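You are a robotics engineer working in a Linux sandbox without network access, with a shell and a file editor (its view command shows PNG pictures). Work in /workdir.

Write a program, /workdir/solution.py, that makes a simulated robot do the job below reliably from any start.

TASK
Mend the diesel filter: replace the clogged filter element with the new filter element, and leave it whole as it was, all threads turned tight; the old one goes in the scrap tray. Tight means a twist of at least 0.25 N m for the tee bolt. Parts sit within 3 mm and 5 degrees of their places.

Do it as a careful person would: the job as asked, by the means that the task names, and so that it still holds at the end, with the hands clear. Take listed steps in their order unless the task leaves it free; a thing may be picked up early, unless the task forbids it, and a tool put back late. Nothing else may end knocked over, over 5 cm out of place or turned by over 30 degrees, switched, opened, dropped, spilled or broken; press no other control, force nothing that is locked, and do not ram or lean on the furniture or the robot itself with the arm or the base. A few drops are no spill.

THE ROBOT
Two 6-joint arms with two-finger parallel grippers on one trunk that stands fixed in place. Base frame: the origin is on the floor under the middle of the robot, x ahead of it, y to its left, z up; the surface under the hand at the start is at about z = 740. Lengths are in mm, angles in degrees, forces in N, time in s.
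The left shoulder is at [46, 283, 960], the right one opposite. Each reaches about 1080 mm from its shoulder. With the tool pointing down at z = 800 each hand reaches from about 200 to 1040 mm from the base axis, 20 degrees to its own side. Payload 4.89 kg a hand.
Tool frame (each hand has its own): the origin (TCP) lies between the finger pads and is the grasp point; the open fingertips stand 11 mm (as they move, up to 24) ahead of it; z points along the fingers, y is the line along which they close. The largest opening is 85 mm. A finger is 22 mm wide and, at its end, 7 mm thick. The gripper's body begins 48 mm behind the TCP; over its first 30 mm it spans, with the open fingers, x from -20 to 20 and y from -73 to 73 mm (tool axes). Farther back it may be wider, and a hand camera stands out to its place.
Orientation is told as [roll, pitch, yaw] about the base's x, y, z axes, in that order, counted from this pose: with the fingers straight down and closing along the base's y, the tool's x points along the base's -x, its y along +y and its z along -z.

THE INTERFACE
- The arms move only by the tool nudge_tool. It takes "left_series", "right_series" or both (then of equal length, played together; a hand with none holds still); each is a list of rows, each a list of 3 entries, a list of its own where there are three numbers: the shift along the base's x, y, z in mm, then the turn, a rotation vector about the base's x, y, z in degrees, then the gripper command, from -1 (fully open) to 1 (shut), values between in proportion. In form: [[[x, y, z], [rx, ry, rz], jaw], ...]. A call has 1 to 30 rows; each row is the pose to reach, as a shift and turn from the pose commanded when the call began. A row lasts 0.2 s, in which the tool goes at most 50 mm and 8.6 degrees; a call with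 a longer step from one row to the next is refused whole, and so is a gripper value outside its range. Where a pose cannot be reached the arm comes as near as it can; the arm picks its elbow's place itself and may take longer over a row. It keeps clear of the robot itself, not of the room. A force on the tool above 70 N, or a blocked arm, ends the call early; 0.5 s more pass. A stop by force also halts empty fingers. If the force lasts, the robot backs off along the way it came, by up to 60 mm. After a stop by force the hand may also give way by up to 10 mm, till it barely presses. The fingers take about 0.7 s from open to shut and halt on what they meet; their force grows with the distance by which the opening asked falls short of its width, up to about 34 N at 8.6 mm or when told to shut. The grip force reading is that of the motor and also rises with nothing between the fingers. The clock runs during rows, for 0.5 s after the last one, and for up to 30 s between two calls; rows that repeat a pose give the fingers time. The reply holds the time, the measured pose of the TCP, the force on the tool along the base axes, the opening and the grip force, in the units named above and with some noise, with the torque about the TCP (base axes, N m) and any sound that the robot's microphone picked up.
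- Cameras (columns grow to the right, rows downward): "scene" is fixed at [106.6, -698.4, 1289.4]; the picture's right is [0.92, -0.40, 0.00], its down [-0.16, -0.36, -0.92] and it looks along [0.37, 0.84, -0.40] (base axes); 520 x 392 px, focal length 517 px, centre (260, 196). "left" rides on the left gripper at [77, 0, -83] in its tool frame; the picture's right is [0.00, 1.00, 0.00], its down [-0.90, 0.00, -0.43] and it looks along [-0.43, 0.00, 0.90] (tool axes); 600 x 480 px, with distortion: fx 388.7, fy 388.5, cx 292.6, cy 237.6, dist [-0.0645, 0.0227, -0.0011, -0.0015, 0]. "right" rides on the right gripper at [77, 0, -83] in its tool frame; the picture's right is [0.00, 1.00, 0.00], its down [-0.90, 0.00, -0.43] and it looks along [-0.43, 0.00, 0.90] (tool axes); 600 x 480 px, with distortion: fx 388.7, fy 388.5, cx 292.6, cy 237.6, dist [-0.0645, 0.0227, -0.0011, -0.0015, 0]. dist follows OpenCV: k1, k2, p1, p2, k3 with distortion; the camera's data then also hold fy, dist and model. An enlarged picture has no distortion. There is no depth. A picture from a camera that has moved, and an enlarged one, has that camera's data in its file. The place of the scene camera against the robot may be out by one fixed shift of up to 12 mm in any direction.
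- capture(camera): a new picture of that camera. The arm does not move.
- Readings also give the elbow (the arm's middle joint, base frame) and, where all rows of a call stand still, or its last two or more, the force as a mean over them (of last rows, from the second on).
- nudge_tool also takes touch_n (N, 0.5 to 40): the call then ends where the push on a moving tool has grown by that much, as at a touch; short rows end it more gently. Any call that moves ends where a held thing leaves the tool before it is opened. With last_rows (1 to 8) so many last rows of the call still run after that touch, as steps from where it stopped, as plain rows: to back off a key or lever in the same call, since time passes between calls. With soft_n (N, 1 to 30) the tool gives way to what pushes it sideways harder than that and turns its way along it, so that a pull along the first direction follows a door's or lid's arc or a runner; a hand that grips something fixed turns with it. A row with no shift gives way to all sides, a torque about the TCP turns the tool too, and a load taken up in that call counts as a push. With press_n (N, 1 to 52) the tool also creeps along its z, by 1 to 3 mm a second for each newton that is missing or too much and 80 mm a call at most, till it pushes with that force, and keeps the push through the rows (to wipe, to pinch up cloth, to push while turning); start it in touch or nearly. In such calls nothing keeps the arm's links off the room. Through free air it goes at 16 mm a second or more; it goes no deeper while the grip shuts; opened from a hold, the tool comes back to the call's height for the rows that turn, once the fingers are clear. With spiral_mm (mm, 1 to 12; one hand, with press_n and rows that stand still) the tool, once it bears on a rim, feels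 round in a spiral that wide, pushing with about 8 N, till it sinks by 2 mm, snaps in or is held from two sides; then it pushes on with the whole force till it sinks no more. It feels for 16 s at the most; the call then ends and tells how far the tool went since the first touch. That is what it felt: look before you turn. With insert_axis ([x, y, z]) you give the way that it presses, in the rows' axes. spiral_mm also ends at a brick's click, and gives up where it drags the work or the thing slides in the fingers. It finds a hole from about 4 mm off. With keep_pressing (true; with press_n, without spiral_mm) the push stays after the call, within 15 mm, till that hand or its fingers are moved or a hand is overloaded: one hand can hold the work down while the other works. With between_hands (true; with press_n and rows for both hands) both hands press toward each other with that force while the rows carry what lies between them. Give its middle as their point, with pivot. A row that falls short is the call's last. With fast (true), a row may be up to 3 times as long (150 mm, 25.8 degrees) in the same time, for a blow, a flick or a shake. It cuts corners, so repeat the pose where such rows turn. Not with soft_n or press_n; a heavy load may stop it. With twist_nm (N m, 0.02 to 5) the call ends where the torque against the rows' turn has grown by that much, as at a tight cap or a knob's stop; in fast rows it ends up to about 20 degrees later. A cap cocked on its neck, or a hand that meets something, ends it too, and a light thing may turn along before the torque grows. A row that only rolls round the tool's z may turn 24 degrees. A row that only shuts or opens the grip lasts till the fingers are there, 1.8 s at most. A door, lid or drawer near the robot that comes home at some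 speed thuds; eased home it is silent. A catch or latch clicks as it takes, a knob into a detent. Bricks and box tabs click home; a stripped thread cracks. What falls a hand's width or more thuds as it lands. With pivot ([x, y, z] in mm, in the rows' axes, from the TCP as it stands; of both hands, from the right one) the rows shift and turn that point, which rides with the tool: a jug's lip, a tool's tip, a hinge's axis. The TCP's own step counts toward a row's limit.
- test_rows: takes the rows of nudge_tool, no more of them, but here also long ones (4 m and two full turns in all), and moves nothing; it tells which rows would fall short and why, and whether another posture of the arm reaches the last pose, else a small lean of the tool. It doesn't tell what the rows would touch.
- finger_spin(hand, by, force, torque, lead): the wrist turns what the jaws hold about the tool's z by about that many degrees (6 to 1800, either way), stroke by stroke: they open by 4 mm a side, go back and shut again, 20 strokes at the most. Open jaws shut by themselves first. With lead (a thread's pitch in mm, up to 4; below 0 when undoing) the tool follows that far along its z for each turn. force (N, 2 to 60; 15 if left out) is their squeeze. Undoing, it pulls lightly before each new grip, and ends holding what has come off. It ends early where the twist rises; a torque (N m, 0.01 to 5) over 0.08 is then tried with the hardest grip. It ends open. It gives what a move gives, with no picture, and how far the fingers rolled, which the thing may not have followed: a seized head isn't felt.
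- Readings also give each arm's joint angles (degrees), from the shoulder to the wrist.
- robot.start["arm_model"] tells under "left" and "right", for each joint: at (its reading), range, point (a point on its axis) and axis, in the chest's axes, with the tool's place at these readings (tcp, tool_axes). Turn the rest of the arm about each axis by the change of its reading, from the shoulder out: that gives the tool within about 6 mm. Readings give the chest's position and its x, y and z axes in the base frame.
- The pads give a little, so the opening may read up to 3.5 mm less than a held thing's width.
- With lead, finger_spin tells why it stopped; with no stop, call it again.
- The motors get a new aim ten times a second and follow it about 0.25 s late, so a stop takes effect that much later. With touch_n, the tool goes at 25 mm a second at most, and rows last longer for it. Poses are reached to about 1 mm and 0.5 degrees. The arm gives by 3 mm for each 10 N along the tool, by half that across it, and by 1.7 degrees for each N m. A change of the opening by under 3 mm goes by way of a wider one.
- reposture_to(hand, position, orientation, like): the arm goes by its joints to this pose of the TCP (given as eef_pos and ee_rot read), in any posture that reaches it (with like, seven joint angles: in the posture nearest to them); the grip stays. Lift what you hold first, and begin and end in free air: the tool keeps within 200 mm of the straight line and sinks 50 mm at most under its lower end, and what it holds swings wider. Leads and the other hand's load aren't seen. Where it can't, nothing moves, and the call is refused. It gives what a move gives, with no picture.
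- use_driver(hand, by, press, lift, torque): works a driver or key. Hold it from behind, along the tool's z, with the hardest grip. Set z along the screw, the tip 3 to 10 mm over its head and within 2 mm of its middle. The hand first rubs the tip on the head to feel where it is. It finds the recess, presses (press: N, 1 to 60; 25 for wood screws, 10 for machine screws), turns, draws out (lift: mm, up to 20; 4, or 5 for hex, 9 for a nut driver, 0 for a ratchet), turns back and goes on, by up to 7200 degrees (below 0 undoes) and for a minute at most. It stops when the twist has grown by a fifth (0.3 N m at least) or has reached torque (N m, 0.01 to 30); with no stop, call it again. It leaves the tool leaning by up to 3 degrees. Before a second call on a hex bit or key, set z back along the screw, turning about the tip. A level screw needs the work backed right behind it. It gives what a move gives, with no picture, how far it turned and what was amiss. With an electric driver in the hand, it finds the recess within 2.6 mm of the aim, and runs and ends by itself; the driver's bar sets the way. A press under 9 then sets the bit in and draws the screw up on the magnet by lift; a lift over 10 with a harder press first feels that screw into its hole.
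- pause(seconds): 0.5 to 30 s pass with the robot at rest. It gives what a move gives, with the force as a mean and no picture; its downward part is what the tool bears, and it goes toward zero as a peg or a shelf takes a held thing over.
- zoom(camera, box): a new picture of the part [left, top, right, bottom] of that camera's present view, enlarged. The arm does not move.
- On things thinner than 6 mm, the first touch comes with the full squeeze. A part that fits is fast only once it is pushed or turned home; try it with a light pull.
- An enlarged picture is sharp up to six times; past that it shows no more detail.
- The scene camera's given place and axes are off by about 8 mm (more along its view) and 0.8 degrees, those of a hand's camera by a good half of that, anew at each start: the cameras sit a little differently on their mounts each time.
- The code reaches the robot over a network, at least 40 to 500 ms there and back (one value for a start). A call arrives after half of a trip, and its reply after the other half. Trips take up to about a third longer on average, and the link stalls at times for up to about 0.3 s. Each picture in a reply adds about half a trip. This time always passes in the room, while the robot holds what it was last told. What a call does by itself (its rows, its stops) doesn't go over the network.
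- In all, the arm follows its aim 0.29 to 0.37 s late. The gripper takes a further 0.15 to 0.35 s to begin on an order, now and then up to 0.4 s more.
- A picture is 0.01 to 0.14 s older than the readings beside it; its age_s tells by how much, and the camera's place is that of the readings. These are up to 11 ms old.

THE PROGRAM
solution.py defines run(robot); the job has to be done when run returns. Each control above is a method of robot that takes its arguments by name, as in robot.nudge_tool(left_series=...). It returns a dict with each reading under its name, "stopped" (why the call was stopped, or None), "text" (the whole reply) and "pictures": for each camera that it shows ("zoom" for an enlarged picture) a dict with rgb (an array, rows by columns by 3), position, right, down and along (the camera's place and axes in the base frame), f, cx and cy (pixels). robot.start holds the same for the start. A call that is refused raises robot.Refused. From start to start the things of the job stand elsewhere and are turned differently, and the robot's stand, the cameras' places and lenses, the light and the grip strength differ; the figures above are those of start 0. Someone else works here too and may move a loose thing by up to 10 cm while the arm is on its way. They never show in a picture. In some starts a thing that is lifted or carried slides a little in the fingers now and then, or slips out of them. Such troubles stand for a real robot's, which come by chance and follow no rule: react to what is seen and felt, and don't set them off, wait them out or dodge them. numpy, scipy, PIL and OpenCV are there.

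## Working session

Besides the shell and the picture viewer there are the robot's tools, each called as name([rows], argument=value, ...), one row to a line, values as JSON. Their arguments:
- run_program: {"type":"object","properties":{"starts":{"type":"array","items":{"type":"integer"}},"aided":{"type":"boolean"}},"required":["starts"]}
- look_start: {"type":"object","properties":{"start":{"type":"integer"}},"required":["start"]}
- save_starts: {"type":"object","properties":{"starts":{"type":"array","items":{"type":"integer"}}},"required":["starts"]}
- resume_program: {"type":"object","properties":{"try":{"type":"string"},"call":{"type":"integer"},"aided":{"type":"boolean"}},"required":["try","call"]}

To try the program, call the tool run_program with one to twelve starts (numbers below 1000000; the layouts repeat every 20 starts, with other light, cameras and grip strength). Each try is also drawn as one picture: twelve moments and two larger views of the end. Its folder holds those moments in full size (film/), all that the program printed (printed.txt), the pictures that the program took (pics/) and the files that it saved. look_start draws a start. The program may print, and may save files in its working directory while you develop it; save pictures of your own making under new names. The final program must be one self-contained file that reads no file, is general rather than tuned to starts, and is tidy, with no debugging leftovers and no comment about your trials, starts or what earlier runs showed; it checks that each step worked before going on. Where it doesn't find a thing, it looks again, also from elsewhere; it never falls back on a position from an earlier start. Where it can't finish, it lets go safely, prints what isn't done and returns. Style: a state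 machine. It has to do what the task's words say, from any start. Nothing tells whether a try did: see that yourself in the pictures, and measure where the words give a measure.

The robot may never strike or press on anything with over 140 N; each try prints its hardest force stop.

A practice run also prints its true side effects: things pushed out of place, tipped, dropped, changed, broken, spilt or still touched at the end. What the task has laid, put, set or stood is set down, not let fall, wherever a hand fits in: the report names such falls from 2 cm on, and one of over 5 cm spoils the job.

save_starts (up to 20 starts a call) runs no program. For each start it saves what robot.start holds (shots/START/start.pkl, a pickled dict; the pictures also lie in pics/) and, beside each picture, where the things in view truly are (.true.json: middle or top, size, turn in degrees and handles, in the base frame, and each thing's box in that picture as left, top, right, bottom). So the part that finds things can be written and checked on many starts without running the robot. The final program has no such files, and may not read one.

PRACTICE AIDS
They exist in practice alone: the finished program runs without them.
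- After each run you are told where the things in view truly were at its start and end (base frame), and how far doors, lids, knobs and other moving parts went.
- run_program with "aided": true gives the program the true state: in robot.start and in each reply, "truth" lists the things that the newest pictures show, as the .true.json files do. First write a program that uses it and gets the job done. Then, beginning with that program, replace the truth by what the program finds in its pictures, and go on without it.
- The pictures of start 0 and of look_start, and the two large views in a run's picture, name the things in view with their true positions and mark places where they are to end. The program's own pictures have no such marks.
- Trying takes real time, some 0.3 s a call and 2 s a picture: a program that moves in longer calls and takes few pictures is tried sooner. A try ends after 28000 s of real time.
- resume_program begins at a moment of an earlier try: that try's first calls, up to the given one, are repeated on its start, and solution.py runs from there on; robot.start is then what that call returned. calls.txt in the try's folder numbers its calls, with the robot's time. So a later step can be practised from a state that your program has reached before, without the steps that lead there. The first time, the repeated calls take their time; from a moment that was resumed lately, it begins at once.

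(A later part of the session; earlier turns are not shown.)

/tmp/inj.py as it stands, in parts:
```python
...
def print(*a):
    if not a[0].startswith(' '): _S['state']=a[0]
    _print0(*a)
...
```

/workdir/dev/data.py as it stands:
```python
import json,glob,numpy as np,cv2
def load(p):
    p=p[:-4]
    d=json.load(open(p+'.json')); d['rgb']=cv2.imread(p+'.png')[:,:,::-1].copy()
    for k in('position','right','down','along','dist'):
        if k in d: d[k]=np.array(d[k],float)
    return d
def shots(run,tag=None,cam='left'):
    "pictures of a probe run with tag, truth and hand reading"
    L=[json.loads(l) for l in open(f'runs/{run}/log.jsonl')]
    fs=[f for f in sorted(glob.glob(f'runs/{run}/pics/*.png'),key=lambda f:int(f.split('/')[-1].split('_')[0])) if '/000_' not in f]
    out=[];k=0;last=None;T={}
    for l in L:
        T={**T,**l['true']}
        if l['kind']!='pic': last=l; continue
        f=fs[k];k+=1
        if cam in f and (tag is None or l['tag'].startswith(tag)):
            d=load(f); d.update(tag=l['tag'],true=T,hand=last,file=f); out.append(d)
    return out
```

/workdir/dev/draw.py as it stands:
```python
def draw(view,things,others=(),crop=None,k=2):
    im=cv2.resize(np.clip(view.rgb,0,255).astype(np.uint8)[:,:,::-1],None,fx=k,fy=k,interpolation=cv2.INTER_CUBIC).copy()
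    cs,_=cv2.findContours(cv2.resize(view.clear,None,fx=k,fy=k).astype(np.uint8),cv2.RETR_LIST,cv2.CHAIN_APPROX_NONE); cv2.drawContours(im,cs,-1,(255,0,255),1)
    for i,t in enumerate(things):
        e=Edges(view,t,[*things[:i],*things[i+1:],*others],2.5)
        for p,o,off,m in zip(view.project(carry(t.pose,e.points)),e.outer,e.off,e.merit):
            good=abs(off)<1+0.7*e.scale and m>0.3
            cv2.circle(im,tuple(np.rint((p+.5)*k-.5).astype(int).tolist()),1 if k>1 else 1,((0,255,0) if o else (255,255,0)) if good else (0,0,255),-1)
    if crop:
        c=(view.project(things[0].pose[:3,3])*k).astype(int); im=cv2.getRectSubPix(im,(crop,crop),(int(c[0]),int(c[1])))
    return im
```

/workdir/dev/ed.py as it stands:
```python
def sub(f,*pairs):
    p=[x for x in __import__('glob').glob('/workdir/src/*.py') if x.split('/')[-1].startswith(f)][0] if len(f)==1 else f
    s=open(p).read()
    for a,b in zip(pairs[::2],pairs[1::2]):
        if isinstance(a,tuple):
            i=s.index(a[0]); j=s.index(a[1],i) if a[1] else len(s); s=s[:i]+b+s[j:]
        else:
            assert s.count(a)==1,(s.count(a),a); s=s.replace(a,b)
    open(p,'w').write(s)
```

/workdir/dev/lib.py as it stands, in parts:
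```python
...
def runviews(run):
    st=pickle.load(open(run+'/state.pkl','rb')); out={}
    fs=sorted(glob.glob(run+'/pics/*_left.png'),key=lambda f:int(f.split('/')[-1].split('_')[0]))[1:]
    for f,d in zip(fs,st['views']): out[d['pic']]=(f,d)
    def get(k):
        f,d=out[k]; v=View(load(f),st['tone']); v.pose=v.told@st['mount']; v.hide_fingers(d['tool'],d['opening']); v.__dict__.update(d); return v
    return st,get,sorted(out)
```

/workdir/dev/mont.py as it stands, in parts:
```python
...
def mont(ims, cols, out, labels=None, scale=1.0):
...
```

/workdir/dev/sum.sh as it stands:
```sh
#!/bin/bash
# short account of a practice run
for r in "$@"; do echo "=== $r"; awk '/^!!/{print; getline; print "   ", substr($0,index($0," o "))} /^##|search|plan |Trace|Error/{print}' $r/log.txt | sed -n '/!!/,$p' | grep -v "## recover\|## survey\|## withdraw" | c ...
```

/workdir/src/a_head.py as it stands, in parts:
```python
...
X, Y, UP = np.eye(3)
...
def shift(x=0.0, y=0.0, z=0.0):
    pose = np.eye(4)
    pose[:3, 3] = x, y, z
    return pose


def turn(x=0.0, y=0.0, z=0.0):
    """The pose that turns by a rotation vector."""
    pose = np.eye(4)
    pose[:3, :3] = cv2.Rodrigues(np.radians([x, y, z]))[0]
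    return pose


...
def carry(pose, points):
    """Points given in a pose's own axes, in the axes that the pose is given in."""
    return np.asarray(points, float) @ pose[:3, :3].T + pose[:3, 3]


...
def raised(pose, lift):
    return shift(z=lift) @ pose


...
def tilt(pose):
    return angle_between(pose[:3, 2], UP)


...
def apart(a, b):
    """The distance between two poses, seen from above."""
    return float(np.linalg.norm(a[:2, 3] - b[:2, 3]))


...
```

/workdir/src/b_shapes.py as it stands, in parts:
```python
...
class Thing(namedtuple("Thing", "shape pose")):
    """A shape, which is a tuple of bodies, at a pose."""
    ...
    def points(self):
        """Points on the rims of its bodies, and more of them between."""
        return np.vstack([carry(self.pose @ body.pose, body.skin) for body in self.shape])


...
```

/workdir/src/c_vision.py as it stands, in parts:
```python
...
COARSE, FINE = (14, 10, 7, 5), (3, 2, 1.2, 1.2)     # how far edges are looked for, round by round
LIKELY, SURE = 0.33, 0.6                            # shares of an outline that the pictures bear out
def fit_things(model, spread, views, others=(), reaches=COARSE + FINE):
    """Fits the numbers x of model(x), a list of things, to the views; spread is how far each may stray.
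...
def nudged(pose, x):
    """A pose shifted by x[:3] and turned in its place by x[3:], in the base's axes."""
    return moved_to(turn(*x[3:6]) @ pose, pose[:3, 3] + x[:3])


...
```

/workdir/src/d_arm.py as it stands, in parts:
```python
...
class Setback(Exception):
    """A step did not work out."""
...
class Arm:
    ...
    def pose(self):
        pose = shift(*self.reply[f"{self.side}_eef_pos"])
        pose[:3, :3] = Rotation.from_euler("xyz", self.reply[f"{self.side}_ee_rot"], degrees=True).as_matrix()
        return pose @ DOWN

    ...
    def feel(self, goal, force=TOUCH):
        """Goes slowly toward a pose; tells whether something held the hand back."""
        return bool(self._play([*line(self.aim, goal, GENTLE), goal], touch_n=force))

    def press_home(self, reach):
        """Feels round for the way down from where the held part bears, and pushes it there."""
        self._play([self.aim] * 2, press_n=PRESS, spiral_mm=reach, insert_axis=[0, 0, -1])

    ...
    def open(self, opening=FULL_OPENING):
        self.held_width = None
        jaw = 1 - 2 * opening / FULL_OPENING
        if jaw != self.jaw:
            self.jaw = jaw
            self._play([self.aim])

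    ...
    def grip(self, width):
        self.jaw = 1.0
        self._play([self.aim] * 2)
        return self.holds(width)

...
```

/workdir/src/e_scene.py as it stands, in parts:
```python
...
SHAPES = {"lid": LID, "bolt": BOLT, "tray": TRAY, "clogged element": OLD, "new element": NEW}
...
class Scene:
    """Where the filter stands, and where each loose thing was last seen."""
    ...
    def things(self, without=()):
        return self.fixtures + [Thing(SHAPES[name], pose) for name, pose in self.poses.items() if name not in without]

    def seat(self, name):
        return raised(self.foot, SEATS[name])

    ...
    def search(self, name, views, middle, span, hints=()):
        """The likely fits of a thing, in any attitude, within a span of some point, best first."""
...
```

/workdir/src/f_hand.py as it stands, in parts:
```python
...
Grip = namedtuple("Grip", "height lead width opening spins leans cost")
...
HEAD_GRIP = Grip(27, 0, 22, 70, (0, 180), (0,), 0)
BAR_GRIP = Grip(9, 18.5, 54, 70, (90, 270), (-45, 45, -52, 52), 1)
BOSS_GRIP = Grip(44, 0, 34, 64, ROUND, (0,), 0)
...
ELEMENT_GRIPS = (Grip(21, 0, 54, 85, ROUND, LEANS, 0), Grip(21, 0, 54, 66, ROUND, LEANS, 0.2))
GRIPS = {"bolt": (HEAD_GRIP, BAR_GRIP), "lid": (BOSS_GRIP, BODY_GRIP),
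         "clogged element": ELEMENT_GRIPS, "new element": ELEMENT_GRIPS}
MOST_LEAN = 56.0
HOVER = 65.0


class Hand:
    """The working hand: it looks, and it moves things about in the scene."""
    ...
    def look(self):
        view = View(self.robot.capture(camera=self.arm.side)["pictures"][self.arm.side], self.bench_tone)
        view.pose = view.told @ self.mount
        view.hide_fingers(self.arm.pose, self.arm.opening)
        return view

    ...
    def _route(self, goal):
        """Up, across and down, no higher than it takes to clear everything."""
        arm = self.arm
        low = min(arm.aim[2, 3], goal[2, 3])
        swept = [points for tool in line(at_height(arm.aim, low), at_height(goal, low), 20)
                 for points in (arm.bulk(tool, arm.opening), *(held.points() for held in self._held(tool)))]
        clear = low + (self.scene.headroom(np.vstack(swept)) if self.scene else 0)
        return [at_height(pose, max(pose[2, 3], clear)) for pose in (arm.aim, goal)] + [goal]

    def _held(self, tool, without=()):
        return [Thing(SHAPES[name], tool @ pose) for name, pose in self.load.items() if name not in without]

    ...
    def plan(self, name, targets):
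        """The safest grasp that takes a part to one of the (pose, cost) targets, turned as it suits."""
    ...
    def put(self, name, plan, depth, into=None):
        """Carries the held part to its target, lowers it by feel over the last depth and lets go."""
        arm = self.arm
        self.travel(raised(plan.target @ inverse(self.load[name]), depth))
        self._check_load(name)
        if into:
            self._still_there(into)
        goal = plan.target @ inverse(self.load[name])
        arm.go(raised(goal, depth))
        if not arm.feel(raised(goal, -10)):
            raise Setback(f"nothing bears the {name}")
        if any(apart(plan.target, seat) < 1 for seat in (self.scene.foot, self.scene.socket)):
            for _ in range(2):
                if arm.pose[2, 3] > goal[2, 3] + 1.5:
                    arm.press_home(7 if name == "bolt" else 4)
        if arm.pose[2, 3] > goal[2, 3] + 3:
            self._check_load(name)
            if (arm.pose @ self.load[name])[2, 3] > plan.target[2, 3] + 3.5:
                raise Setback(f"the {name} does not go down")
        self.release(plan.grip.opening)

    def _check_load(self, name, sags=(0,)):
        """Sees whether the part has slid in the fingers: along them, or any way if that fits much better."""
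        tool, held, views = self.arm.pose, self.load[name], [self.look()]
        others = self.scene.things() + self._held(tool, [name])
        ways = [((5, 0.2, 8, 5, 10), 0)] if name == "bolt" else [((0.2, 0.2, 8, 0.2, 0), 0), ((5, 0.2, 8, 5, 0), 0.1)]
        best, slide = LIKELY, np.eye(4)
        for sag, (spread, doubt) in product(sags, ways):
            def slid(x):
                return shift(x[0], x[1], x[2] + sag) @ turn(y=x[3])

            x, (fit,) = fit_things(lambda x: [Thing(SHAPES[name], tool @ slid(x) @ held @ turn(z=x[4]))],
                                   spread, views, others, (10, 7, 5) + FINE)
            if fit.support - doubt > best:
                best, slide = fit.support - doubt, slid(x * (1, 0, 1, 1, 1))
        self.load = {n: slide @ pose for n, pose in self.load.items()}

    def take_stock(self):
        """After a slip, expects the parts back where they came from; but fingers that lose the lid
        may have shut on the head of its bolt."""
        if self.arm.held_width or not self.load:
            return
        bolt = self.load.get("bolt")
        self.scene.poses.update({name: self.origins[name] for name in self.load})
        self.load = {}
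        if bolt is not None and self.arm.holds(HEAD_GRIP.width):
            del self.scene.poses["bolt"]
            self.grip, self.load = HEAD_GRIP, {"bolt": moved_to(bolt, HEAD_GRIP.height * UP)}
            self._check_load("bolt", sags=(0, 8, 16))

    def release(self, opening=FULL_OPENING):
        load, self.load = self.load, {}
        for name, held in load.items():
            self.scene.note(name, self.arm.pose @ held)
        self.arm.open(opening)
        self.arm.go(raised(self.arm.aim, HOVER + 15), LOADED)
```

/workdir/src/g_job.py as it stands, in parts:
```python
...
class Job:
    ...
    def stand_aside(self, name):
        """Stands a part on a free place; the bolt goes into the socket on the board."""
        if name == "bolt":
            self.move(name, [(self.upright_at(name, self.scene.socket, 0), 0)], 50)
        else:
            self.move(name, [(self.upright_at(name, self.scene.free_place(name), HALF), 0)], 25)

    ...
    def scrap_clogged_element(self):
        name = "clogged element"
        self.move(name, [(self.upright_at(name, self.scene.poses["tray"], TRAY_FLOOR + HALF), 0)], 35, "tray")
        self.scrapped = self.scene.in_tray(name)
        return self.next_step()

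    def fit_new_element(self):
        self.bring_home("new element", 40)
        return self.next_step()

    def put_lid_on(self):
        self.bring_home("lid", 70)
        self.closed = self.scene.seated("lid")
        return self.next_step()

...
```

```bash
cd /workdir && dev/sum.sh runs/025_start{3,5,12}
```

```text
=== runs/025_start3
!! bolt catch injected
     o 20.9   lid[571, -89, 776]y-90t0 bolt[570, -90, 926]y94t0
##   setback: the part slipped out of the fingers
    plan (27, 0, 22, 70) pick [-75.0, 0.0, 0.0] put [-75.0, 0.0, 0.0] at [520.7, 155.1, 836.1] (0.0s)
!! drop injected at row 0 of 16 [-1.0, 6.0, -0.0]
     o 0.0  thud, thud bolt[467, 101, 751]y20t90 clog[419, -66, 780]y-89t0 tray[418, -66, 752]y-89t0
##   setback: the part slipped out of the fingers
    search bolt [467.8, 101.7, 749.3] tilt 86.9 yaw -160 err [0.8, 0.7, -1.7] true tilt 90 0.74/1.00 [0.35] (16.7s)
    search bolt [467.0, 101.9, 750.4] tilt 90.0 yaw -160 err [-0.0, 0.9, -0.6] true tilt 90 0.69/1.00 [0.67, 0.64] (6.6s)
## put lid on
    plan (44, 0, 34, 64) pick [0.0, 0.0, 0.0] put [0.0, 0.0, 0.0] at [570.5, 89.9, 880.1] (1.0s)
## put bolt in
##   setback: no safe grasp of the bolt was found
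## put bolt in
##   setback: no safe grasp of the bolt was found
## put bolt in
##   setback: no safe grasp of the bolt was found
## put bolt in
##   setback: no safe grasp of the bolt was found
## Not done: the tee bolt has not been tightened
=== runs/025_start5
!! bolt catch injected
     o 21.5   lid[570, 370, 776]y-90t0 bolt[571, 370, 930]y94t2
##   setback: the part slipped out of the fingers
    plan (27, 0, 22, 70) pick [-75.0, 0.0, 0.0] put [-75.0, -2.0, -0.0] at [520.5, 254.9, 836.1] (0.0s)
!! drop injected at row 0 of 10 [-2.0, -5.0, -2.0]
     o 0.1   lid[570, 369, 776]y-90t0 bolt[570, 370, 793]y71t5
##   setback: the part slipped out of the fingers
## put lid on
    plan (44, 0, 34, 64) pick [60.0, 0.0, 0.0] put [60.0, 0.0, 0.0] at [570.4, 189.9, 880.1] (0.6s)
## tighten bolt
## Done: the filter is mended.
=== runs/025_start12
!! bolt catch injected
     o 21.5   lid[471, 270, 776]y-90t0 bolt[471, 268, 928]y91t0
##   setback: the part slipped out of the fingers
    plan (27, 0, 22, 70) pick [75.0, 0.0, 0.0] put [105.0, 0.0, 0.0] at [420.2, 155.0, 836.6] (0.0s)
!! drop injected at row 0 of 10 [-2.0, -5.0, -2.0]
     o 0.0  thud bolt[400, 366, 751]y-47t90
##   setback: the part slipped out of the fingers
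    search bolt [399.1, 364.9, 751.0] tilt 88.2 yaw -47 err [-0.9, -1.1, -0.0] true tilt 90 0.79/0.61 [0.33] (15.4s)
    search bolt [398.9, 365.1, 750.4] tilt 89.6 yaw -47 err [-1.1, -0.9, -0.6] true tilt 90 0.76/1.00 [0.76] (4.2s)
## put lid on
    plan (44, 0, 34, 64) pick [0.0, 0.0, 0.0] put [0.0, 0.0, 0.0] at [470.1, 89.9, 880.6] (1.0s)
## put bolt in
##   setback: no safe grasp of the bolt was found
## put bolt in
##   setback: no safe grasp of the bolt was found
## put bolt in
##   setback: no safe grasp of the bolt was found
## put bolt in
##   setback: no safe grasp of the bolt was found
## Not done: the tee bolt has not been tightened
```

```bash
cd /workdir && cat dev/slides.py; grep -h "_check_load" runs/0{17,18,19,20,21,22,24,25}_*/log.txt | python -c "
import sys,re
for l in sys.stdin:
    m=re.search(r'_check_load (\w+).* err \[(.*?)\] true tilt (\d+) (.*)',l)
    e=[float(x) for x in m[2].split(',')]
    x=eval(m[4][m[4].index('[['):m[4].index(']]')+2])
    if abs(e[2])>3 or int(m[3])>1 or max(abs(y[2]) for y in x)>4: print(l.strip()[12:200])
" | head -70; sed -n '1,/## scrap/p' runs/025_start8/log.txt | grep "##\|search"
```

```text
import json,glob,sys,numpy as np
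from scipy.spatial.transform import Rotation as Rot
D=np.diag([-1.,1,-1])
for f in sorted(glob.glob(f'runs/{sys.argv[1]}_*/log.jsonl'),key=lambda s:int(s.split('start')[1].split('/')[0])):
    L=[json.loads(l) for l in open(f)]
    print(f.split('/')[1],'grip',max(l.get('left_finger_force',0) for l in L))
    prev=None; rest={}
    for i,l in enumerate(L):
        ex=[k for k in l if not k.startswith(('left','stopped')) and k not in('stopped','time','kind','tag','true','taken')]
        if ex: print('  ',i,l.get('time'),{k:l[k] for k in ex})
        if l['kind']!='move': continue
        p=np.array(l['left_eef_pos']); R=Rot.from_euler('xyz',l['left_ee_rot'],degrees=True).as_matrix()@D
        held=None
        if l['left_finger_force']>10:
            o=l['left_opening']
            for k,w in(('bolt',22),('lid',75),('old',54),('new',54)):
                if k in l['true'] and abs(o-w)<8 and np.linalg.norm(l['true'][k][0]-p)<80: held=k
        cur=None
        if held:
            t=l['true'][held]; cur=(held,R.T@(t[0]-p),t[2])
            if prev and prev[0]==held and (np.linalg.norm(prev[1]-cur[1])>1.6 or abs(prev[2]-cur[2])>1):
                print('  ',i,l['time'],l['tag'],held,prev[1].round(1),prev[2],'->',cur[1].round(1),cur[2],'o',l['left_opening'],'z',p[2],'touch' if l['stopped'] else '')
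            rest.pop(held,None)
        prev=cur
        for k,t in l['true'].items():
            if k==held: continue
            if k in rest and np.linalg.norm(np.array(t[0])-rest[k])>5: print('  ',i,l['time'],l['tag'],'MOVED',k,rest[k],t,'hand',p,l['left_opening'])
            rest[k]=t[0]
lid [469.8, 90.2, 948.6] tilt 0.3 yaw 0 err [-0.2, 1.2, 0.6] true tilt 0 0.31/0.65 0.39/0.64[[-0.3, -0.2, -5.8, -0.4, 0.0], [-4.3, -0.0, 2.6, 1.0, 0.0]] (0.1s)
new element [569.1, 91.1, 887.0] tilt 0.3 yaw -50 err [0.1, 0.1, -0.0] true tilt 0 0.95/0.69 0.94/0.69[[0.4, 0.0, 9.2, 0.3, 0.0], [0.8, 0.0, 8.9, 0.5, 0.0]] (0.2s)
new element [469.1, 90.2, 895.7] tilt 0.4 yaw -63 err [0.1, 0.2, -0.3] true tilt 180 1.00/0.61 1.00/0.61[[0.5, 0.0, -0.3, 0.4, 0.0], [1.3, 0.1, -0.7, 0.3, 0.0]] (0.1s)
lid [469.9, 89.9, 948.1] tilt 0.1 yaw -0 err [-0.1, -180.1, 172.1] true tilt 0 0.80/0.68 0.81/0.68[[-0.0, -0.1, 1.0, -0.1, 0.0], [0.1, -0.1, 1.2, -0.2, 0.0]] (0.1s)
new element [462.5, 84.4, 898.9] tilt 2.9 yaw 115 err [-3.5, 0.4, 15.9] true tilt 5 0.22/0.76 0.49/0.71[[0.0, 0.0, 15.1, 0.0, 0.0], [8.3, -0.3, 2.1, 2.7, 0.0]] (0.1s)
new element [469.3, 90.7, 865.2] tilt 2.0 yaw 116 err [-0.7, -0.3, 9.2] true tilt 1 0.55/0.65 0.44/0.57[[0.1, 0.1, 5.5, 0.2, 0.0], [-1.6, -0.1, 2.1, 2.9, 0.0]] (0.1s)
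new element [469.4, -90.0, 788.8] tilt 0.4 yaw 116 err [0.4, -0.0, -0.2] true tilt 1 0.98/0.80 0.97/0.80[[-0.3, 0.0, 9.3, -0.2, 0.0], [-0.3, 0.0, 9.4, -0.4, 0.0]] (0.1s)
new element [570.6, 9.0, 800.0] tilt 0.2 yaw 55 err [-0.4, -1.0, -1.0] true tilt 179 0.94/0.70 1.00/0.71[[0.3, -0.1, 0.9, 0.2, 0.0], [-0.3, -0.1, 1.9, 2.6, 0.0]] (0.1s)
new element [569.6, 190.4, 896.0] tilt 0.4 yaw 56 err [0.6, 0.4, 0.0] true tilt 180 0.98/0.60 0.98/0.61[[0.4, 0.0, -0.2, 0.4, 0.0], [0.8, 0.0, -0.6, 0.8, 0.0]] (0.1s)
lid [570.5, 189.2, 949.0] tilt 0.1 yaw -0 err [1.5, -182.8, 173.0] true tilt 0 0.85/0.71 0.94/0.66[[-0.1, 0.1, 1.1, -0.1, 0.0], [-0.8, 0.1, -0.9, 0.7, 0.0]] (0.1s)
bolt [470.3, 90.2, 895.8] tilt 0.6 yaw -88 err [0.3, 0.2, 0.8] true tilt 0 0.49/0.45 0.50/0.44[[-0.5, 0.1, -8.2, 0.6, 0.7], [-0.7, 0.1, -16.0, 0.4, 0.7]] (0.2s)
bolt [419.3, 158.3, 860.0] tilt 0.4 yaw -58 err [-8.7, 6.3, -27.0] true tilt 47 0.50/0.44 0.14/0.68[[-0.7, 0.1, -16.0, 0.4, 0.7], [-0.4, -0.1, -5.1, 4.2, -4.5]] (0.1s)
bolt [472.0, 269.3, 929.4] tilt 0.1 yaw 65 err [1.0, 0.3, 0.4] true tilt 1 0.74/0.81 0.73/0.81[[-0.9, -0.0, 6.9, -0.2, -0.1], [-1.0, -0.1, -1.0, -0.2, -0.1]] (0.2s)
bolt [570.3, 370.2, 929.6] tilt 0.3 yaw 66 err [1.3, 0.2, -0.4] true tilt 0 0.81/0.81 0.81/0.81[[-0.8, 0.2, 8.0, -0.3, -0.2], [-0.8, 0.2, 0.1, -0.3, -0.2]] (0.3s)
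bolt [472.6, 270.7, 930.6] tilt 1.7 yaw 101 err [-0.4, -2.3, -0.4] true tilt 2 0.48/0.76 0.48/0.76[[2.4, 0.2, 7.7, -1.7, -0.7], [2.4, 0.2, -0.3, -1.8, -0.7]] (0.3s)
bolt [471.2, 267.3, 929.8] tilt 0.4 yaw -90 err [0.2, -0.7, -0.2] true tilt 0 0.74/0.75 0.73/0.74[[-2.6, -0.4, 8.0, -0.4, -0.3], [-3.1, -0.3, 1.5, -2.3, -0.9]] (0.3s)
bolt [470.0, 93.0, 978.1] tilt 3.0 yaw -91 err [1.0, 1.0, 0.1] true tilt 3 0.70/0.59 0.56/0.57[[0.4, 0.1, 0.0, 0.0, 0.0, 0.3], [-0.1, 0.3, 0.0, -2.9, -0.6]] (0.1s)
bolt [571.5, -92.0, 928.9] tilt 0.2 yaw -88 err [0.5, -2.0, -1.1] true tilt 0 0.94/0.77 0.95/0.77[[-2.2, 0.4, 7.5, -0.2, -0.8], [-2.2, 0.4, -0.5, -0.2, -0.8]] (0.2s)
bolt [470.8, 268.7, 929.0] tilt 0.1 yaw 91 err [-0.2, 0.7, 0.0] true tilt 0 0.92/0.75 0.92/0.75[[-0.5, -0.1, 7.6, -0.1, 0.1], [-0.5, -0.1, -0.4, -0.1, 0.1]] (0.2s)
bolt [570.7, -90.7, 925.5] tilt 0.0 yaw -82 err [0.7, -0.7, -0.5] true tilt 0 0.92/0.77 0.92/0.77[[-0.6, 0.1, 10.7, 0.0, -4.5], [-0.6, 0.1, 2.7, 0.0, -4.5]] (0.2s)
bolt [571.2, 368.6, 929.8] tilt 1.6 yaw -85 err [0.2, -1.4, -0.2] true tilt 2 0.70/0.73 0.71/0.73[[-2.2, 0.3, 5.8, 1.7, -1.3], [-2.3, 0.3, -2.1, 1.7, -1.3]] (0.2s)
clogged element [370.5, -15.8, 813.3] tilt 0.1 yaw 0 err [-0.5, -0.8, 13.3] true tilt 7 0.35/0.67 0.36/0.64[[0.1, 0.3, 1.9, 0.1, 0.0], [0.8, 0.2, 0.8, -0.6, 0.0]] (0.2s)
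clogged element [370.7, -15.1, 795.7] tilt 0.1 yaw 0 err [-0.3, -1.1, 13.7] true tilt 6 0.30/0.67 0.36/0.66[[0.1, 0.3, 1.5, 0.0, 0.0], [-1.6, 0.0, 1.2, 4.7, 0.0]] (0.1s)
clogged element [610.0, 374.3, 805.1] tilt 0.3 yaw 0 err [-0.0, -1.7, 16.1] true tilt 6 0.37/0.58 0.34/0.56[[0.1, 0.3, -2.5, 0.0, 0.0], [0.2, 0.1, -3.2, 2.4, 0.0]] (0.1s)
clogged element [610.2, 374.6, 793.0] tilt 0.3 yaw 0 err [0.2, -1.4, 15.0] true tilt 5 0.35/0.60 0.34/0.64[[0.0, 0.2, 0.8, 0.0, 0.0], [-0.6, -0.0, 1.0, 4.3, 0.0]] (0.1s)
clogged element [610.6, 374.5, 801.1] tilt 0.4 yaw 0 err [0.6, -1.5, 15.1] true tilt 5 0.30/0.67 0.26/0.64[[0.1, 0.2, 2.0, 0.0, 0.0], [-0.0, -0.1, 0.2, 4.5, 0.0]] (0.2s)
clogged element [609.3, 373.8, 794.0] tilt 0.4 yaw 0 err [0.3, -1.2, 16.0] true tilt 3 0.44/0.55 0.39/0.57[[0.1, 0.3, -1.7, 0.1, 0.0], [-1.5, -0.1, -1.5, 7.1, 0.0]] (0.1s)
clogged element [610.1, 374.7, 801.0] tilt 0.4 yaw 0 err [0.1, -1.3, 16.0] true tilt 3 0.40/0.57 0.37/0.59[[0.1, 0.3, 0.8, 0.1, 0.0], [-0.4, 0.1, 0.9, 4.9, 0.0]] (0.2s)
clogged element [611.2, 373.8, 793.2] tilt 0.3 yaw 0 err [0.2, -1.2, 16.2] true tilt 3 0.31/0.56 0.29/0.54[[0.1, 0.2, -0.6, 0.0, 0.0], [-0.1, -0.2, -1.9, 6.3, 0.0]] (0.1s)
clogged element [609.1, 374.8, 798.6] tilt 0.4 yaw 0 err [0.1, -1.2, 13.6] true tilt 3 0.35/0.65 0.33/0.63[[0.0, 0.2, 2.1, 0.1, 0.0], [-0.8, 0.1, 1.2, 3.8, 0.0]] (0.2s)
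clogged element [609.8, 374.6, 790.9] tilt 0.4 yaw 0 err [0.8, -0.4, 13.9] true tilt 3 0.35/0.65 0.32/0.64[[0.0, 0.2, -0.2, 0.1, 0.0], [-2.3, -0.0, -1.3, 6.2, 0.0]] (0.1s)
## make room
## find filter
## survey
    search tray [370.2, -14.6, 752.4] tilt 0.0 yaw -0 err [0.2, 0.4, 0.4] true tilt 0 0.78/0.69 [0.58] (1.4s)
    search tray [370.4, -14.7, 752.4] tilt 0.0 yaw 0 err [0.4, 0.3, 0.4] true tilt 0 0.96/1.00 [0.96] (0.3s)
    search new element [512.1, -43.4, 775.5] tilt 0.3 yaw -125 err [0.1, -0.4, -0.5] true tilt 0 0.96/0.63 [] (5.7s)
    search new element [512.0, -43.4, 774.2] tilt 0.2 yaw -77 err [0.0, -0.4, -1.8] true tilt 0 0.92/1.00 [0.91] (0.6s)
## unscrew bolt
## set lid aside
## scrap clogged element
```

```bash
cd /workdir && cat > /tmp/t3.py <<'E'
exec(open('dev/lib.py').read())
st,get,keys=runviews('runs/025_start8')
ims=[]
for k in (37,39,40,43):
    v=get(k); name='clogged element'; held=get(37).load[name]; tool=v.tool
    sc=Scene(st['foot']); sc.poses=dict(v.poses); res=[]
    for sag in (0,8,16,24):
        for spread in ((0.2,0.2,8,0.2,0),(5,0.2,8,5,0)):
            slid=lambda x: shift(x[0],x[1],x[2]+sag)@turn(y=x[3])
            x,(f,)=fit_things(lambda x:[Thing(SHAPES[name],tool@slid(x)@held)],spread,[v],sc.things(),(10,7,5)+FINE)
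            print(k,sag,x,round(f.support,2),f.thing.pose[:3,3]-v.true[name][0],v.true[name][2]); res.append(f)
    ims.append(draw(v,[max(res,key=lambda f:f.support).thing],k=1))
mont(ims,2,'view/slide8.png',scale=1.5)
E
python /tmp/t3.py
```

```text
37 0 [0.07 0.31 1.89 0.06 0.  ] 0.35 [-0.54 -0.53 13.27] 7
37 0 [ 0.83  0.23  0.78 -0.61  0.  ] 0.36 [-1.05 -0.61 14.38] 7
37 8 [0.08 0.35 6.79 0.09 0.  ] 0.6 [-0.53 -0.51  0.36] 7
37 8 [0.11 0.23 6.47 1.45 0.  ] 0.59 [-1.06 -0.63  0.67] 7
37 16 [ 0.08  0.35 -1.2   0.09  0.  ] 0.6 [-0.53 -0.51  0.36] 7
37 16 [-0.09  0.27 -1.44  1.75  0.  ] 0.62 [-0.98 -0.6   0.58] 7
37 24 [ 0.07  0.35 -9.2   0.09  0.  ] 0.6 [-0.53 -0.51  0.35] 7
37 24 [-0.11  0.27 -9.42  1.77  0.  ] 0.62 [-0.97 -0.59  0.57] 7
39 0 [0.08 0.26 3.38 0.06 0.  ] 0.3 [-0.34 -0.89 12.18] 6
39 0 [-1.19  0.03  2.71  4.52  0.  ] 0.36 [-0.72 -1.12 12.86] 6
39 8 [-0.07  0.34  7.12 -0.07  0.  ] 0.67 [-0.12 -0.83  0.44] 6
39 8 [ 1.01  0.21  6.86 -2.63  0.  ] 0.63 [-0.26 -0.95  0.75] 6
39 16 [-0.07  0.34 -0.88 -0.07  0.  ] 0.67 [-0.12 -0.83  0.44] 6
39 16 [ 1.    0.21 -1.13 -2.63  0.  ] 0.63 [-0.25 -0.95  0.74] 6
39 24 [-0.08  0.34 -8.88 -0.07  0.  ] 0.67 [-0.12 -0.83  0.43] 6
39 24 [ 0.99  0.21 -9.12 -2.62  0.  ] 0.63 [-0.25 -0.95  0.73] 6
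40 0 [ 0.07  0.29 -0.75  0.04  0.  ] 0.36 [ 0.1  -1.4  16.21] 6
40 0 [ 0.49  0.11 -1.68  2.39  0.  ] 0.32 [-1.19 -1.59 17.13] 6
40 8 [ 0.06  0.36  6.87 -0.03  0.  ] 0.56 [ 0.19 -1.25  0.59] 6
40 8 [ 1.6   0.33  6.36 -3.06  0.  ] 0.48 [-0.24 -1.28  1.16] 6
40 16 [ 0.06  0.36 -1.13 -0.03  0.  ] 0.56 [ 0.2  -1.25  0.59] 6
40 16 [ 1.54  0.32 -1.61 -2.98  0.  ] 0.49 [-0.2  -1.29  1.13] 6
40 24 [ 0.05  0.36 -9.12 -0.03  0.  ] 0.56 [ 0.2  -1.25  0.58] 6
40 24 [ 1.52  0.32 -9.6  -2.98  0.  ] 0.49 [-0.18 -1.29  1.12] 6
43 0 [ 0.13  0.29 -1.47  0.06  0.  ] 0.45 [ 0.53 -0.91 16.03] 3
43 0 [-1.3  -0.11 -1.32  7.24  0.  ] 0.4 [-0.69 -1.31 15.96] 3
43 8 [ 0.07  0.35  7.4  -0.01  0.  ] 0.59 [ 0.77 -0.94 -0.84] 3
43 8 [ 1.74  0.34  6.52 -1.85  0.  ] 0.57 [-0.23 -0.94  0.06] 3
43 16 [ 0.07  0.34 -0.6  -0.02  0.  ] 0.59 [ 0.77 -0.95 -0.84] 3
43 16 [ 1.69  0.35 -1.43 -1.91  0.  ] 0.59 [-0.16 -0.93  0.01] 3
43 24 [ 0.06  0.35 -8.59 -0.02  0.  ] 0.59 [ 0.78 -0.95 -0.85] 3
43 24 [ 1.66  0.36 -9.4  -1.89  0.  ] 0.59 [-0.13 -0.92 -0.01] 3
```

View /workdir/view/slide8.png

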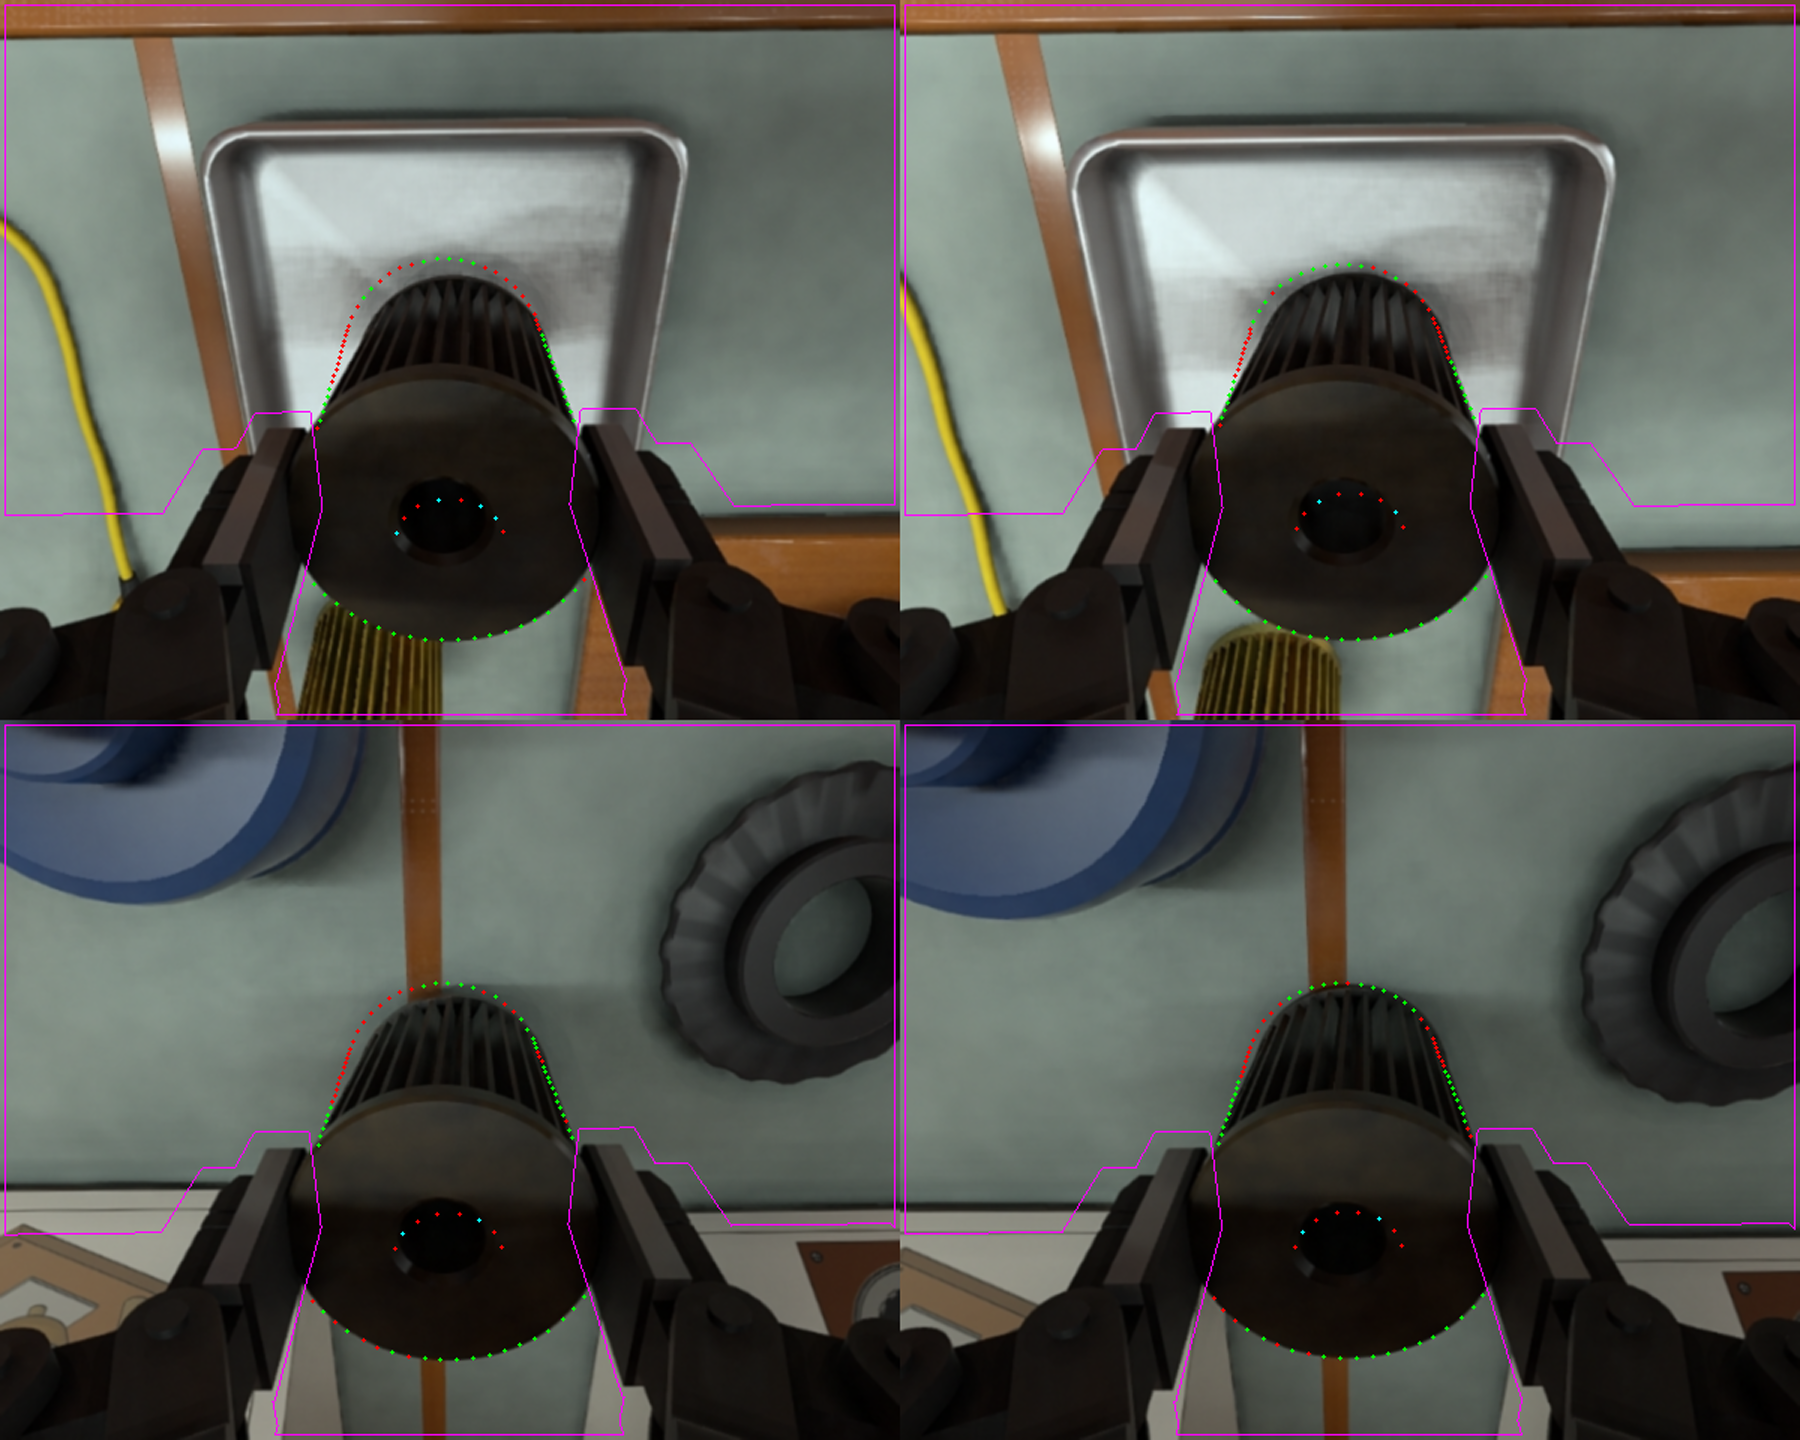

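```bash
cd /workdir && python - <<'E'
exec(open('dev/ed.py').read())
sub('f',('    def _check_load','    def take_stock'),'''    def _check_load(self, name):
        """Sees whether the part has slid along the fingers, and whether it fits much better askew.
        Tells whether the picture leaves no doubt."""
        tool, held, views = self.arm.pose, self.load[name], [self.look()]
        others = self.scene.things() + self._held(tool, [name])
        spin = 10 * (name == "bolt")

        def best_slide(guesses, spread):
            fits = []
            for guess in guesses:
                x, (fit,) = fit_things(
                    lambda x: [Thing(SHAPES[name], tool @ nudged(guess, [*x[:5], 0]) @ held @ turn(z=x[5]))],
                    (*spread, spin), views, others, (7, 5) + FINE)
                fits.append((fit.support, nudged(guess, x * (1, 0, 1, 1, 1, 0))))
            return max(fits, key=lambda fit: fit[0])

        support, slide = best_slide([shift(z=sag) for sag in range(-7, 29, 7)], (0.2 + spin / 2, 0.2, 8, 0, 0.2))
        askew = best_slide([turn(*lean) @ slide for lean in product((-5, 0, 5), (-12, -6, 0, 6, 12))], (5, 0.2, 8, 3, 5))
        if askew[0] > support + 0.15:
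            support, slide = askew
        if support > LIKELY:
            self.load = {n: slide @ pose for n, pose in self.load.items()}
        return support > SURE

''','self._check_load("bolt", sags=(0, 8, 16))','self._check_load("bolt")')
E
cat > dev/t_load.py <<'E'
exec(open('dev/lib.py').read())
import re,types
bad=[];errs=[]
for run in sorted(sum((glob.glob(f'runs/{p}') for p in sys.argv[1:]),[])):
    try: st,get,keys=runviews(run)
    except Exception: continue
    L=open(run+'/log.txt').read().split('\n')
    for a,b in zip(L,L[1:]):
        if '_check_load' not in b: continue
        k=int(a.split()[2]); v=get(k); name=re.search(r'_check_load (.*?) \[',b)[1]
        h=Hand.__new__(Hand); h.scene=Scene(st['foot']); h.scene.poses=dict(v.poses); h.load=dict(v.load); h.arm=types.SimpleNamespace(pose=v.tool); h.look=lambda:v
        t=time.process_time(); sure=h._check_load(name); t=time.process_time()-t
        p=v.tool@h.load[name]; err=carry(p,(0,0,-29*(name=='bolt')))-v.true[name][0]; tt=min(v.true[name][2],180-v.true[name][2])
        if np.abs(err).max()>100: continue
        sup=fit_things(lambda x:[Thing(SHAPES[name],p)],(1,),[v],h.scene.things()+h._held(v.tool,[name]),())[1][0].support
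        errs.append(err)
        if np.abs(err).max()>2.2 or abs(tilt(p)-tt)>1.5 or not sure or tt>1:
            print(run[5:],k,name,err,round(tilt(p),1),tt,sure,round(sup,2),round(t,1)); bad.append(draw(v,[Thing(SHAPES[name],p)],h.scene.things()+h._held(v.tool,[name]),k=1))
print(len(errs),np.median(np.abs(errs),axis=0))
mont(bad[:12],4,'view/loads.png',scale=0.8)
E
timeout 570 python dev/t_load.py '025_start8' '01[78]_*'
```

```text
025_start8 37 clogged element [ 0.72  0.39 -0.03] 6.0 7 True 0.84 1.2
025_start8 39 clogged element [-0.2  -1.16  0.49] 0.1 6 True 0.61 1.2
025_start8 40 clogged element [0.98 0.45 0.47] 5.5 6 True 0.69 1.2
025_start8 41 clogged element [ 0.88 -0.26  0.01] 4.1 5 True 0.77 1.1
025_start8 42 clogged element [ 0.89 -0.5   0.33] 5.0 5 True 0.67 1.2
025_start8 43 clogged element [-0.12  0.58 -0.08] 2.6 3 True 0.68 1.1
025_start8 44 clogged element [-0.23 -0.46  0.48] 3.1 3 True 0.76 1.0
025_start8 45 clogged element [-0.4   0.78  1.09] 2.5 3 True 0.7 1.1
025_start8 46 clogged element [ 0.57 -0.36 -0.23] 2.3 3 True 0.68 1.1
025_start8 47 clogged element [ 1.05 -0.45  0.17] 0.4 3 True 0.6 1.1
79 [0.23 0.3  0.49]
```

```bash
cd /workdir && python - <<'E'
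exec(open('dev/ed.py').read())
sub('f',('        if not arm.feel(raised(goal, -10)):','        tool, held, views'),'''        if not arm.feel(raised(goal, -10)):
            raise Setback(f"nothing bears the {name}")
        if any(apart(plan.target, seat) < 1 for seat in (self.scene.foot, self.scene.socket)):
            self._seat(name, plan.target, goal)
        elif arm.pose[2, 3] > goal[2, 3] + 3:
            arm.feel(raised(goal, -10))
        self.release(plan.grip.opening)

    def _seat(self, name, target, goal):
        """Works a part that has stopped short down into its seat."""
        arm = self.arm
        for _ in range(2):
            if arm.pose[2, 3] > goal[2, 3] + 1.5:
                arm.press_home(7 if name == "bolt" else 4)
        if arm.pose[2, 3] > goal[2, 3] + 3:
            self._check_load(name)
            if (arm.pose @ self.load[name])[2, 3] > target[2, 3] + 3.5:
                raise Setback(f"the {name} does not go down")

    def _check_load(self, name):
        """Sees whether the part has slid along the fingers, and whether it fits much better askew."""
''','''        return support > SURE
''','',
'BAR_GRIP = Grip(9, 18.5, 54, 70, (90, 270), (-45, 45, -52, 52), 1)','SHANK_GRIP = Grip(-30, 25, 8, 40, range(0, 360, 6), (-45, 45, -52, 52), 1)',
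'(HEAD_GRIP, BAR_GRIP)','(HEAD_GRIP, SHANK_GRIP)',
'''*(held.points() for held in self._held(tool)))]''','''*(held.points() - SAG * UP for held in self._held(tool)))]''',
'HOVER = 65.0\n','HOVER = 65.0\nSAG = 12.0      # the room left under a carried part, in case it slides down in the fingers\n')
sub('g','HALF), 0)], 25)','HALF), 0)], 30)','35, "tray")','40, "tray")','"new element", 40','"new element", 55','"lid", 70','"lid", 78')
E
timeout 570 python dev/t_load.py '019_*' '02[0125]_*' | grep -v start8
```

```text
019_start0 18 lid [ 0.65  0.16 -1.68] 0.4 0 None 0.89 1.3
019_start0 35 clogged element [ 0.65  0.51 -0.71] 0.4 0 None 0.96 1.2
019_start0 47 new element [ 0.08  0.16 -0.28] 0.4 0 None 1.0 1.2
019_start2 18 lid [ 0.26  0.12 -0.53] 0.2 0 None 0.87 1.3
019_start2 41 clogged element [ 0.54  0.71 -0.01] 0.3 0 None 0.99 1.2
019_start2 46 new element [ 0.42 -1.51 -0.81] 4.7 5 None 0.64 1.2
019_start2 47 new element [-0.04 -0.23  0.16] 2.0 1 None 0.81 1.0
019_start2 48 new element [ 0.42 -0.02 -0.18] 0.4 1 None 0.98 1.2
019_start2 55 new element [-0.04  0.22 -0.33] 0.2 0 None 0.97 1.1
019_start2 59 lid [-0.38 -0.56  0.42] 0.1 0 None 0.88 1.2
019_start3 18 lid [ 0.41 -0.71 -0.85] 0.3 0 None 0.86 1.2
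019_start4 18 lid [-0.17  0.29  0.59] 0.3 0 None 0.85 1.2
019_start4 35 clogged element [ 0.46 -0.18  0.87] 0.4 0 None 0.98 1.1
019_start4 47 new element [0.51 0.01 0.89] 0.2 0 None 0.98 1.1
019_start4 51 lid [0.32 0.19 2.01] 0.1 0 None 0.95 1.3
019_start5 18 lid [ 0.53 -0.3  -0.81] 0.3 0 None 0.83 1.2
019_start5 36 clogged element [ 0.72 -0.23  0.6 ] 0.4 0 None 0.95 1.0
019_start5 48 new element [-0.39 -0.96 -0.96] 0.2 1 None 0.94 1.1
019_start5 52 new element [0.62 0.36 0.02] 0.4 0 None 0.98 1.1
019_start6 18 lid [-0.24  0.05  0.73] 0.1 0 None 0.92 1.3
020_start1 25 lid [-0.01  0.16 -1.1 ] 0.3 0 None 0.87 1.4
020_start1 29 clogged element [-0.18 -0.2   0.75] 0.3 0 None 1.0 1.0
020_start1 34 new element [0.23 0.09 0.12] 0.2 0 None 0.97 1.1
020_start1 45 lid [ 0.17  0.64 -0.19] 0.3 0 None 0.76 1.2
020_start10 25 bolt [ 0.42 -0.31  0.57] 0.4 0 None 0.47 1.3
020_start10 26 bolt [-17.86  14.61 -26.43] 5.1 47 None 0.33 1.4
020_start10 36 lid [0.23 0.39 1.72] 0.5 0 None 0.93 1.4
020_start10 40 clogged element [-0.06  0.1   1.22] 0.1 0 None 0.93 1.1
020_start10 45 new element [-0.21  0.41  0.78] 0.2 0 None 0.97 1.0
020_start10 58 lid [0.05 0.17 1.04] 0.2 0 None 0.79 1.3
020_start13 25 lid [ 0.17  0.53 -0.16] 0.1 0 None 0.86 1.3
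020_start13 29 clogged element [-0.52 -0.7   0.67] 0.1 0 None 0.97 1.1
020_start13 47 new element [0.09 0.38 0.98] 0.3 0 None 1.0 1.1
020_start13 58 lid [ 0.29 -0.02 -0.58] 0.0 0 None 0.61 1.2
020_start7 25 lid [ 0.11 -0.34 -1.37] 0.3 0 None 0.79 1.3
020_start7 29 clogged element [0.56 0.4  0.68] 0.1 0 None 0.99 1.1
020_start7 34 new element [-0.44  0.46  0.8 ] 0.2 0 None 0.98 1.1
020_start7 45 lid [ 0.24 -0.67  1.05] 0.2 0 None 0.92 1.2
021_start10 33 lid [ 0.13 -0.06  0.02] 0.2 0 None 0.93 1.5
021_start10 37 clogged element [ 0.45 -0.2   0.57] 0.2 0 None 0.93 1.0
021_start10 42 new element [0.15 0.07 0.12] 0.2 0 None 0.98 1.1
021_start10 46 bolt [0.99 0.31 0.31] 0.1 1 None 0.74 1.4
021_start10 47 bolt [ 0.45  0.65 -0.08] 0.3 1 None 0.57 1.4
021_start10 56 lid [-0.   -0.1   1.61] 0.1 0 None 0.82 1.2
021_start5 24 lid [ 0.76 -0.12 -1.06] 0.2 0 None 0.84 1.2
021_start5 28 clogged element [ 0.99 -0.2  -0.03] 0.0 0 None 0.97 1.0
021_start5 33 new element [ 1.7   0.63 -0.23] 0.5 0 None 0.93 1.1
021_start5 37 bolt [ 1.23  0.08 -0.35] 0.1 0 None 0.78 1.4
021_start5 38 bolt [0.17 0.59 0.22] 0.2 1 None 0.69 1.4
021_start5 49 lid [ 0.56 -0.02  1.96] 0.3 0 None 0.88 1.3
022_start10 26 lid [-0.16 -0.66  0.51] 0.3 0 None 0.87 1.2
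022_start10 30 clogged element [-0.18  0.2   0.78] 0.1 0 None 0.9 1.1
022_start10 35 new element [0.15 0.49 0.57] 0.2 0 None 0.98 1.1
022_start10 39 bolt [ 1.25 -0.73 -0.3 ] 1.4 2 None 0.59 1.3
022_start10 40 bolt [ 0.77 -1.32 -0.36] 1.2 1 None 0.59 1.2
022_start10 47 lid [-0.42 -0.52  1.82] 0.2 0 None 0.85 1.2
022_start10 51 bolt [ 0.5  -1.14  0.25] 0.3 0 None 0.85 1.3
022_start14 24 lid [-0.01  0.33  0.32] 0.4 0 None 0.94 1.3
022_start14 28 clogged element [ 0.45 -0.3   0.11] 0.2 0 None 0.97 1.2
022_start14 33 new element [-0.21  0.48  1.03] 0.3 0 None 1.0 1.1
022_start14 37 bolt [ 0.1  -0.31 -0.04] 0.0 0 None 0.7 1.4
022_start14 38 bolt [ 0.49 -1.84 -0.5 ] 0.1 1 None 0.74 1.3
022_start14 45 lid [-0.68 -0.2   0.22] 0.0 0 None 0.74 1.3
022_start14 49 bolt [ 0.9  -3.04  2.1 ] 0.2 3 None 0.7 1.2
022_start3 24 lid [ 0.13 -0.63 -1.62] 0.2 0 None 0.88 1.3
022_start3 28 clogged element [0.04 0.2  0.31] 0.2 0 None 1.0 1.1
022_start3 33 new element [ 1.01 -0.56 -0.48] 0.3 0 None 0.97 1.2
022_start3 37 bolt [ 0.53 -1.93 -1.06] 0.1 0 None 0.93 1.5
025_start12 18 lid [ 0.6  -0.32 -0.45] 0.2 0 None 0.85 1.3
025_start12 22 clogged element [-0.1  -0.3   0.83] 0.2 0 None 1.0 1.0
025_start12 33 new element [0.26 0.18 0.87] 0.2 0 None 1.0 1.1
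025_start12 37 bolt [-0.22  0.76 -0.04] 0.0 0 None 0.92 1.4
025_start12 45 lid [-0.87 -0.57  1.84] 0.1 0 None 0.77 1.3
025_start3 18 lid [-0.23 -0.93 -0.71] 0.2 0 None 0.91 1.2
025_start3 22 clogged element [0.42 0.7  0.33] 0.3 0 None 1.0 1.0
025_start3 27 new element [ 0.46  0.31 -0.14] 0.3 0 None 0.97 1.2
025_start3 31 bolt [ 0.75 -0.74 -0.58] 0.0 0 None 0.75 1.4
025_start3 39 lid [-0.16  0.3   0.42] 0.0 0 None 0.85 1.5
025_start5 18 lid [-0.29 -0.17 -1.32] 0.2 0 None 0.86 1.3
025_start5 22 clogged element [ 1.06 -0.2   0.76] 0.3 0 None 0.98 1.1
025_start5 27 new element [ 0.87 -0.1   0.34] 0.4 0 None 1.0 1.1
025_start5 31 bolt [ 0.66 -3.24 -1.06] 0.1 2 None 0.66 1.4
025_start5 37 lid [ 0.35 -0.02  1.32] 0.0 0 None 0.91 1.4
98 [0.4  0.35 0.57]
```

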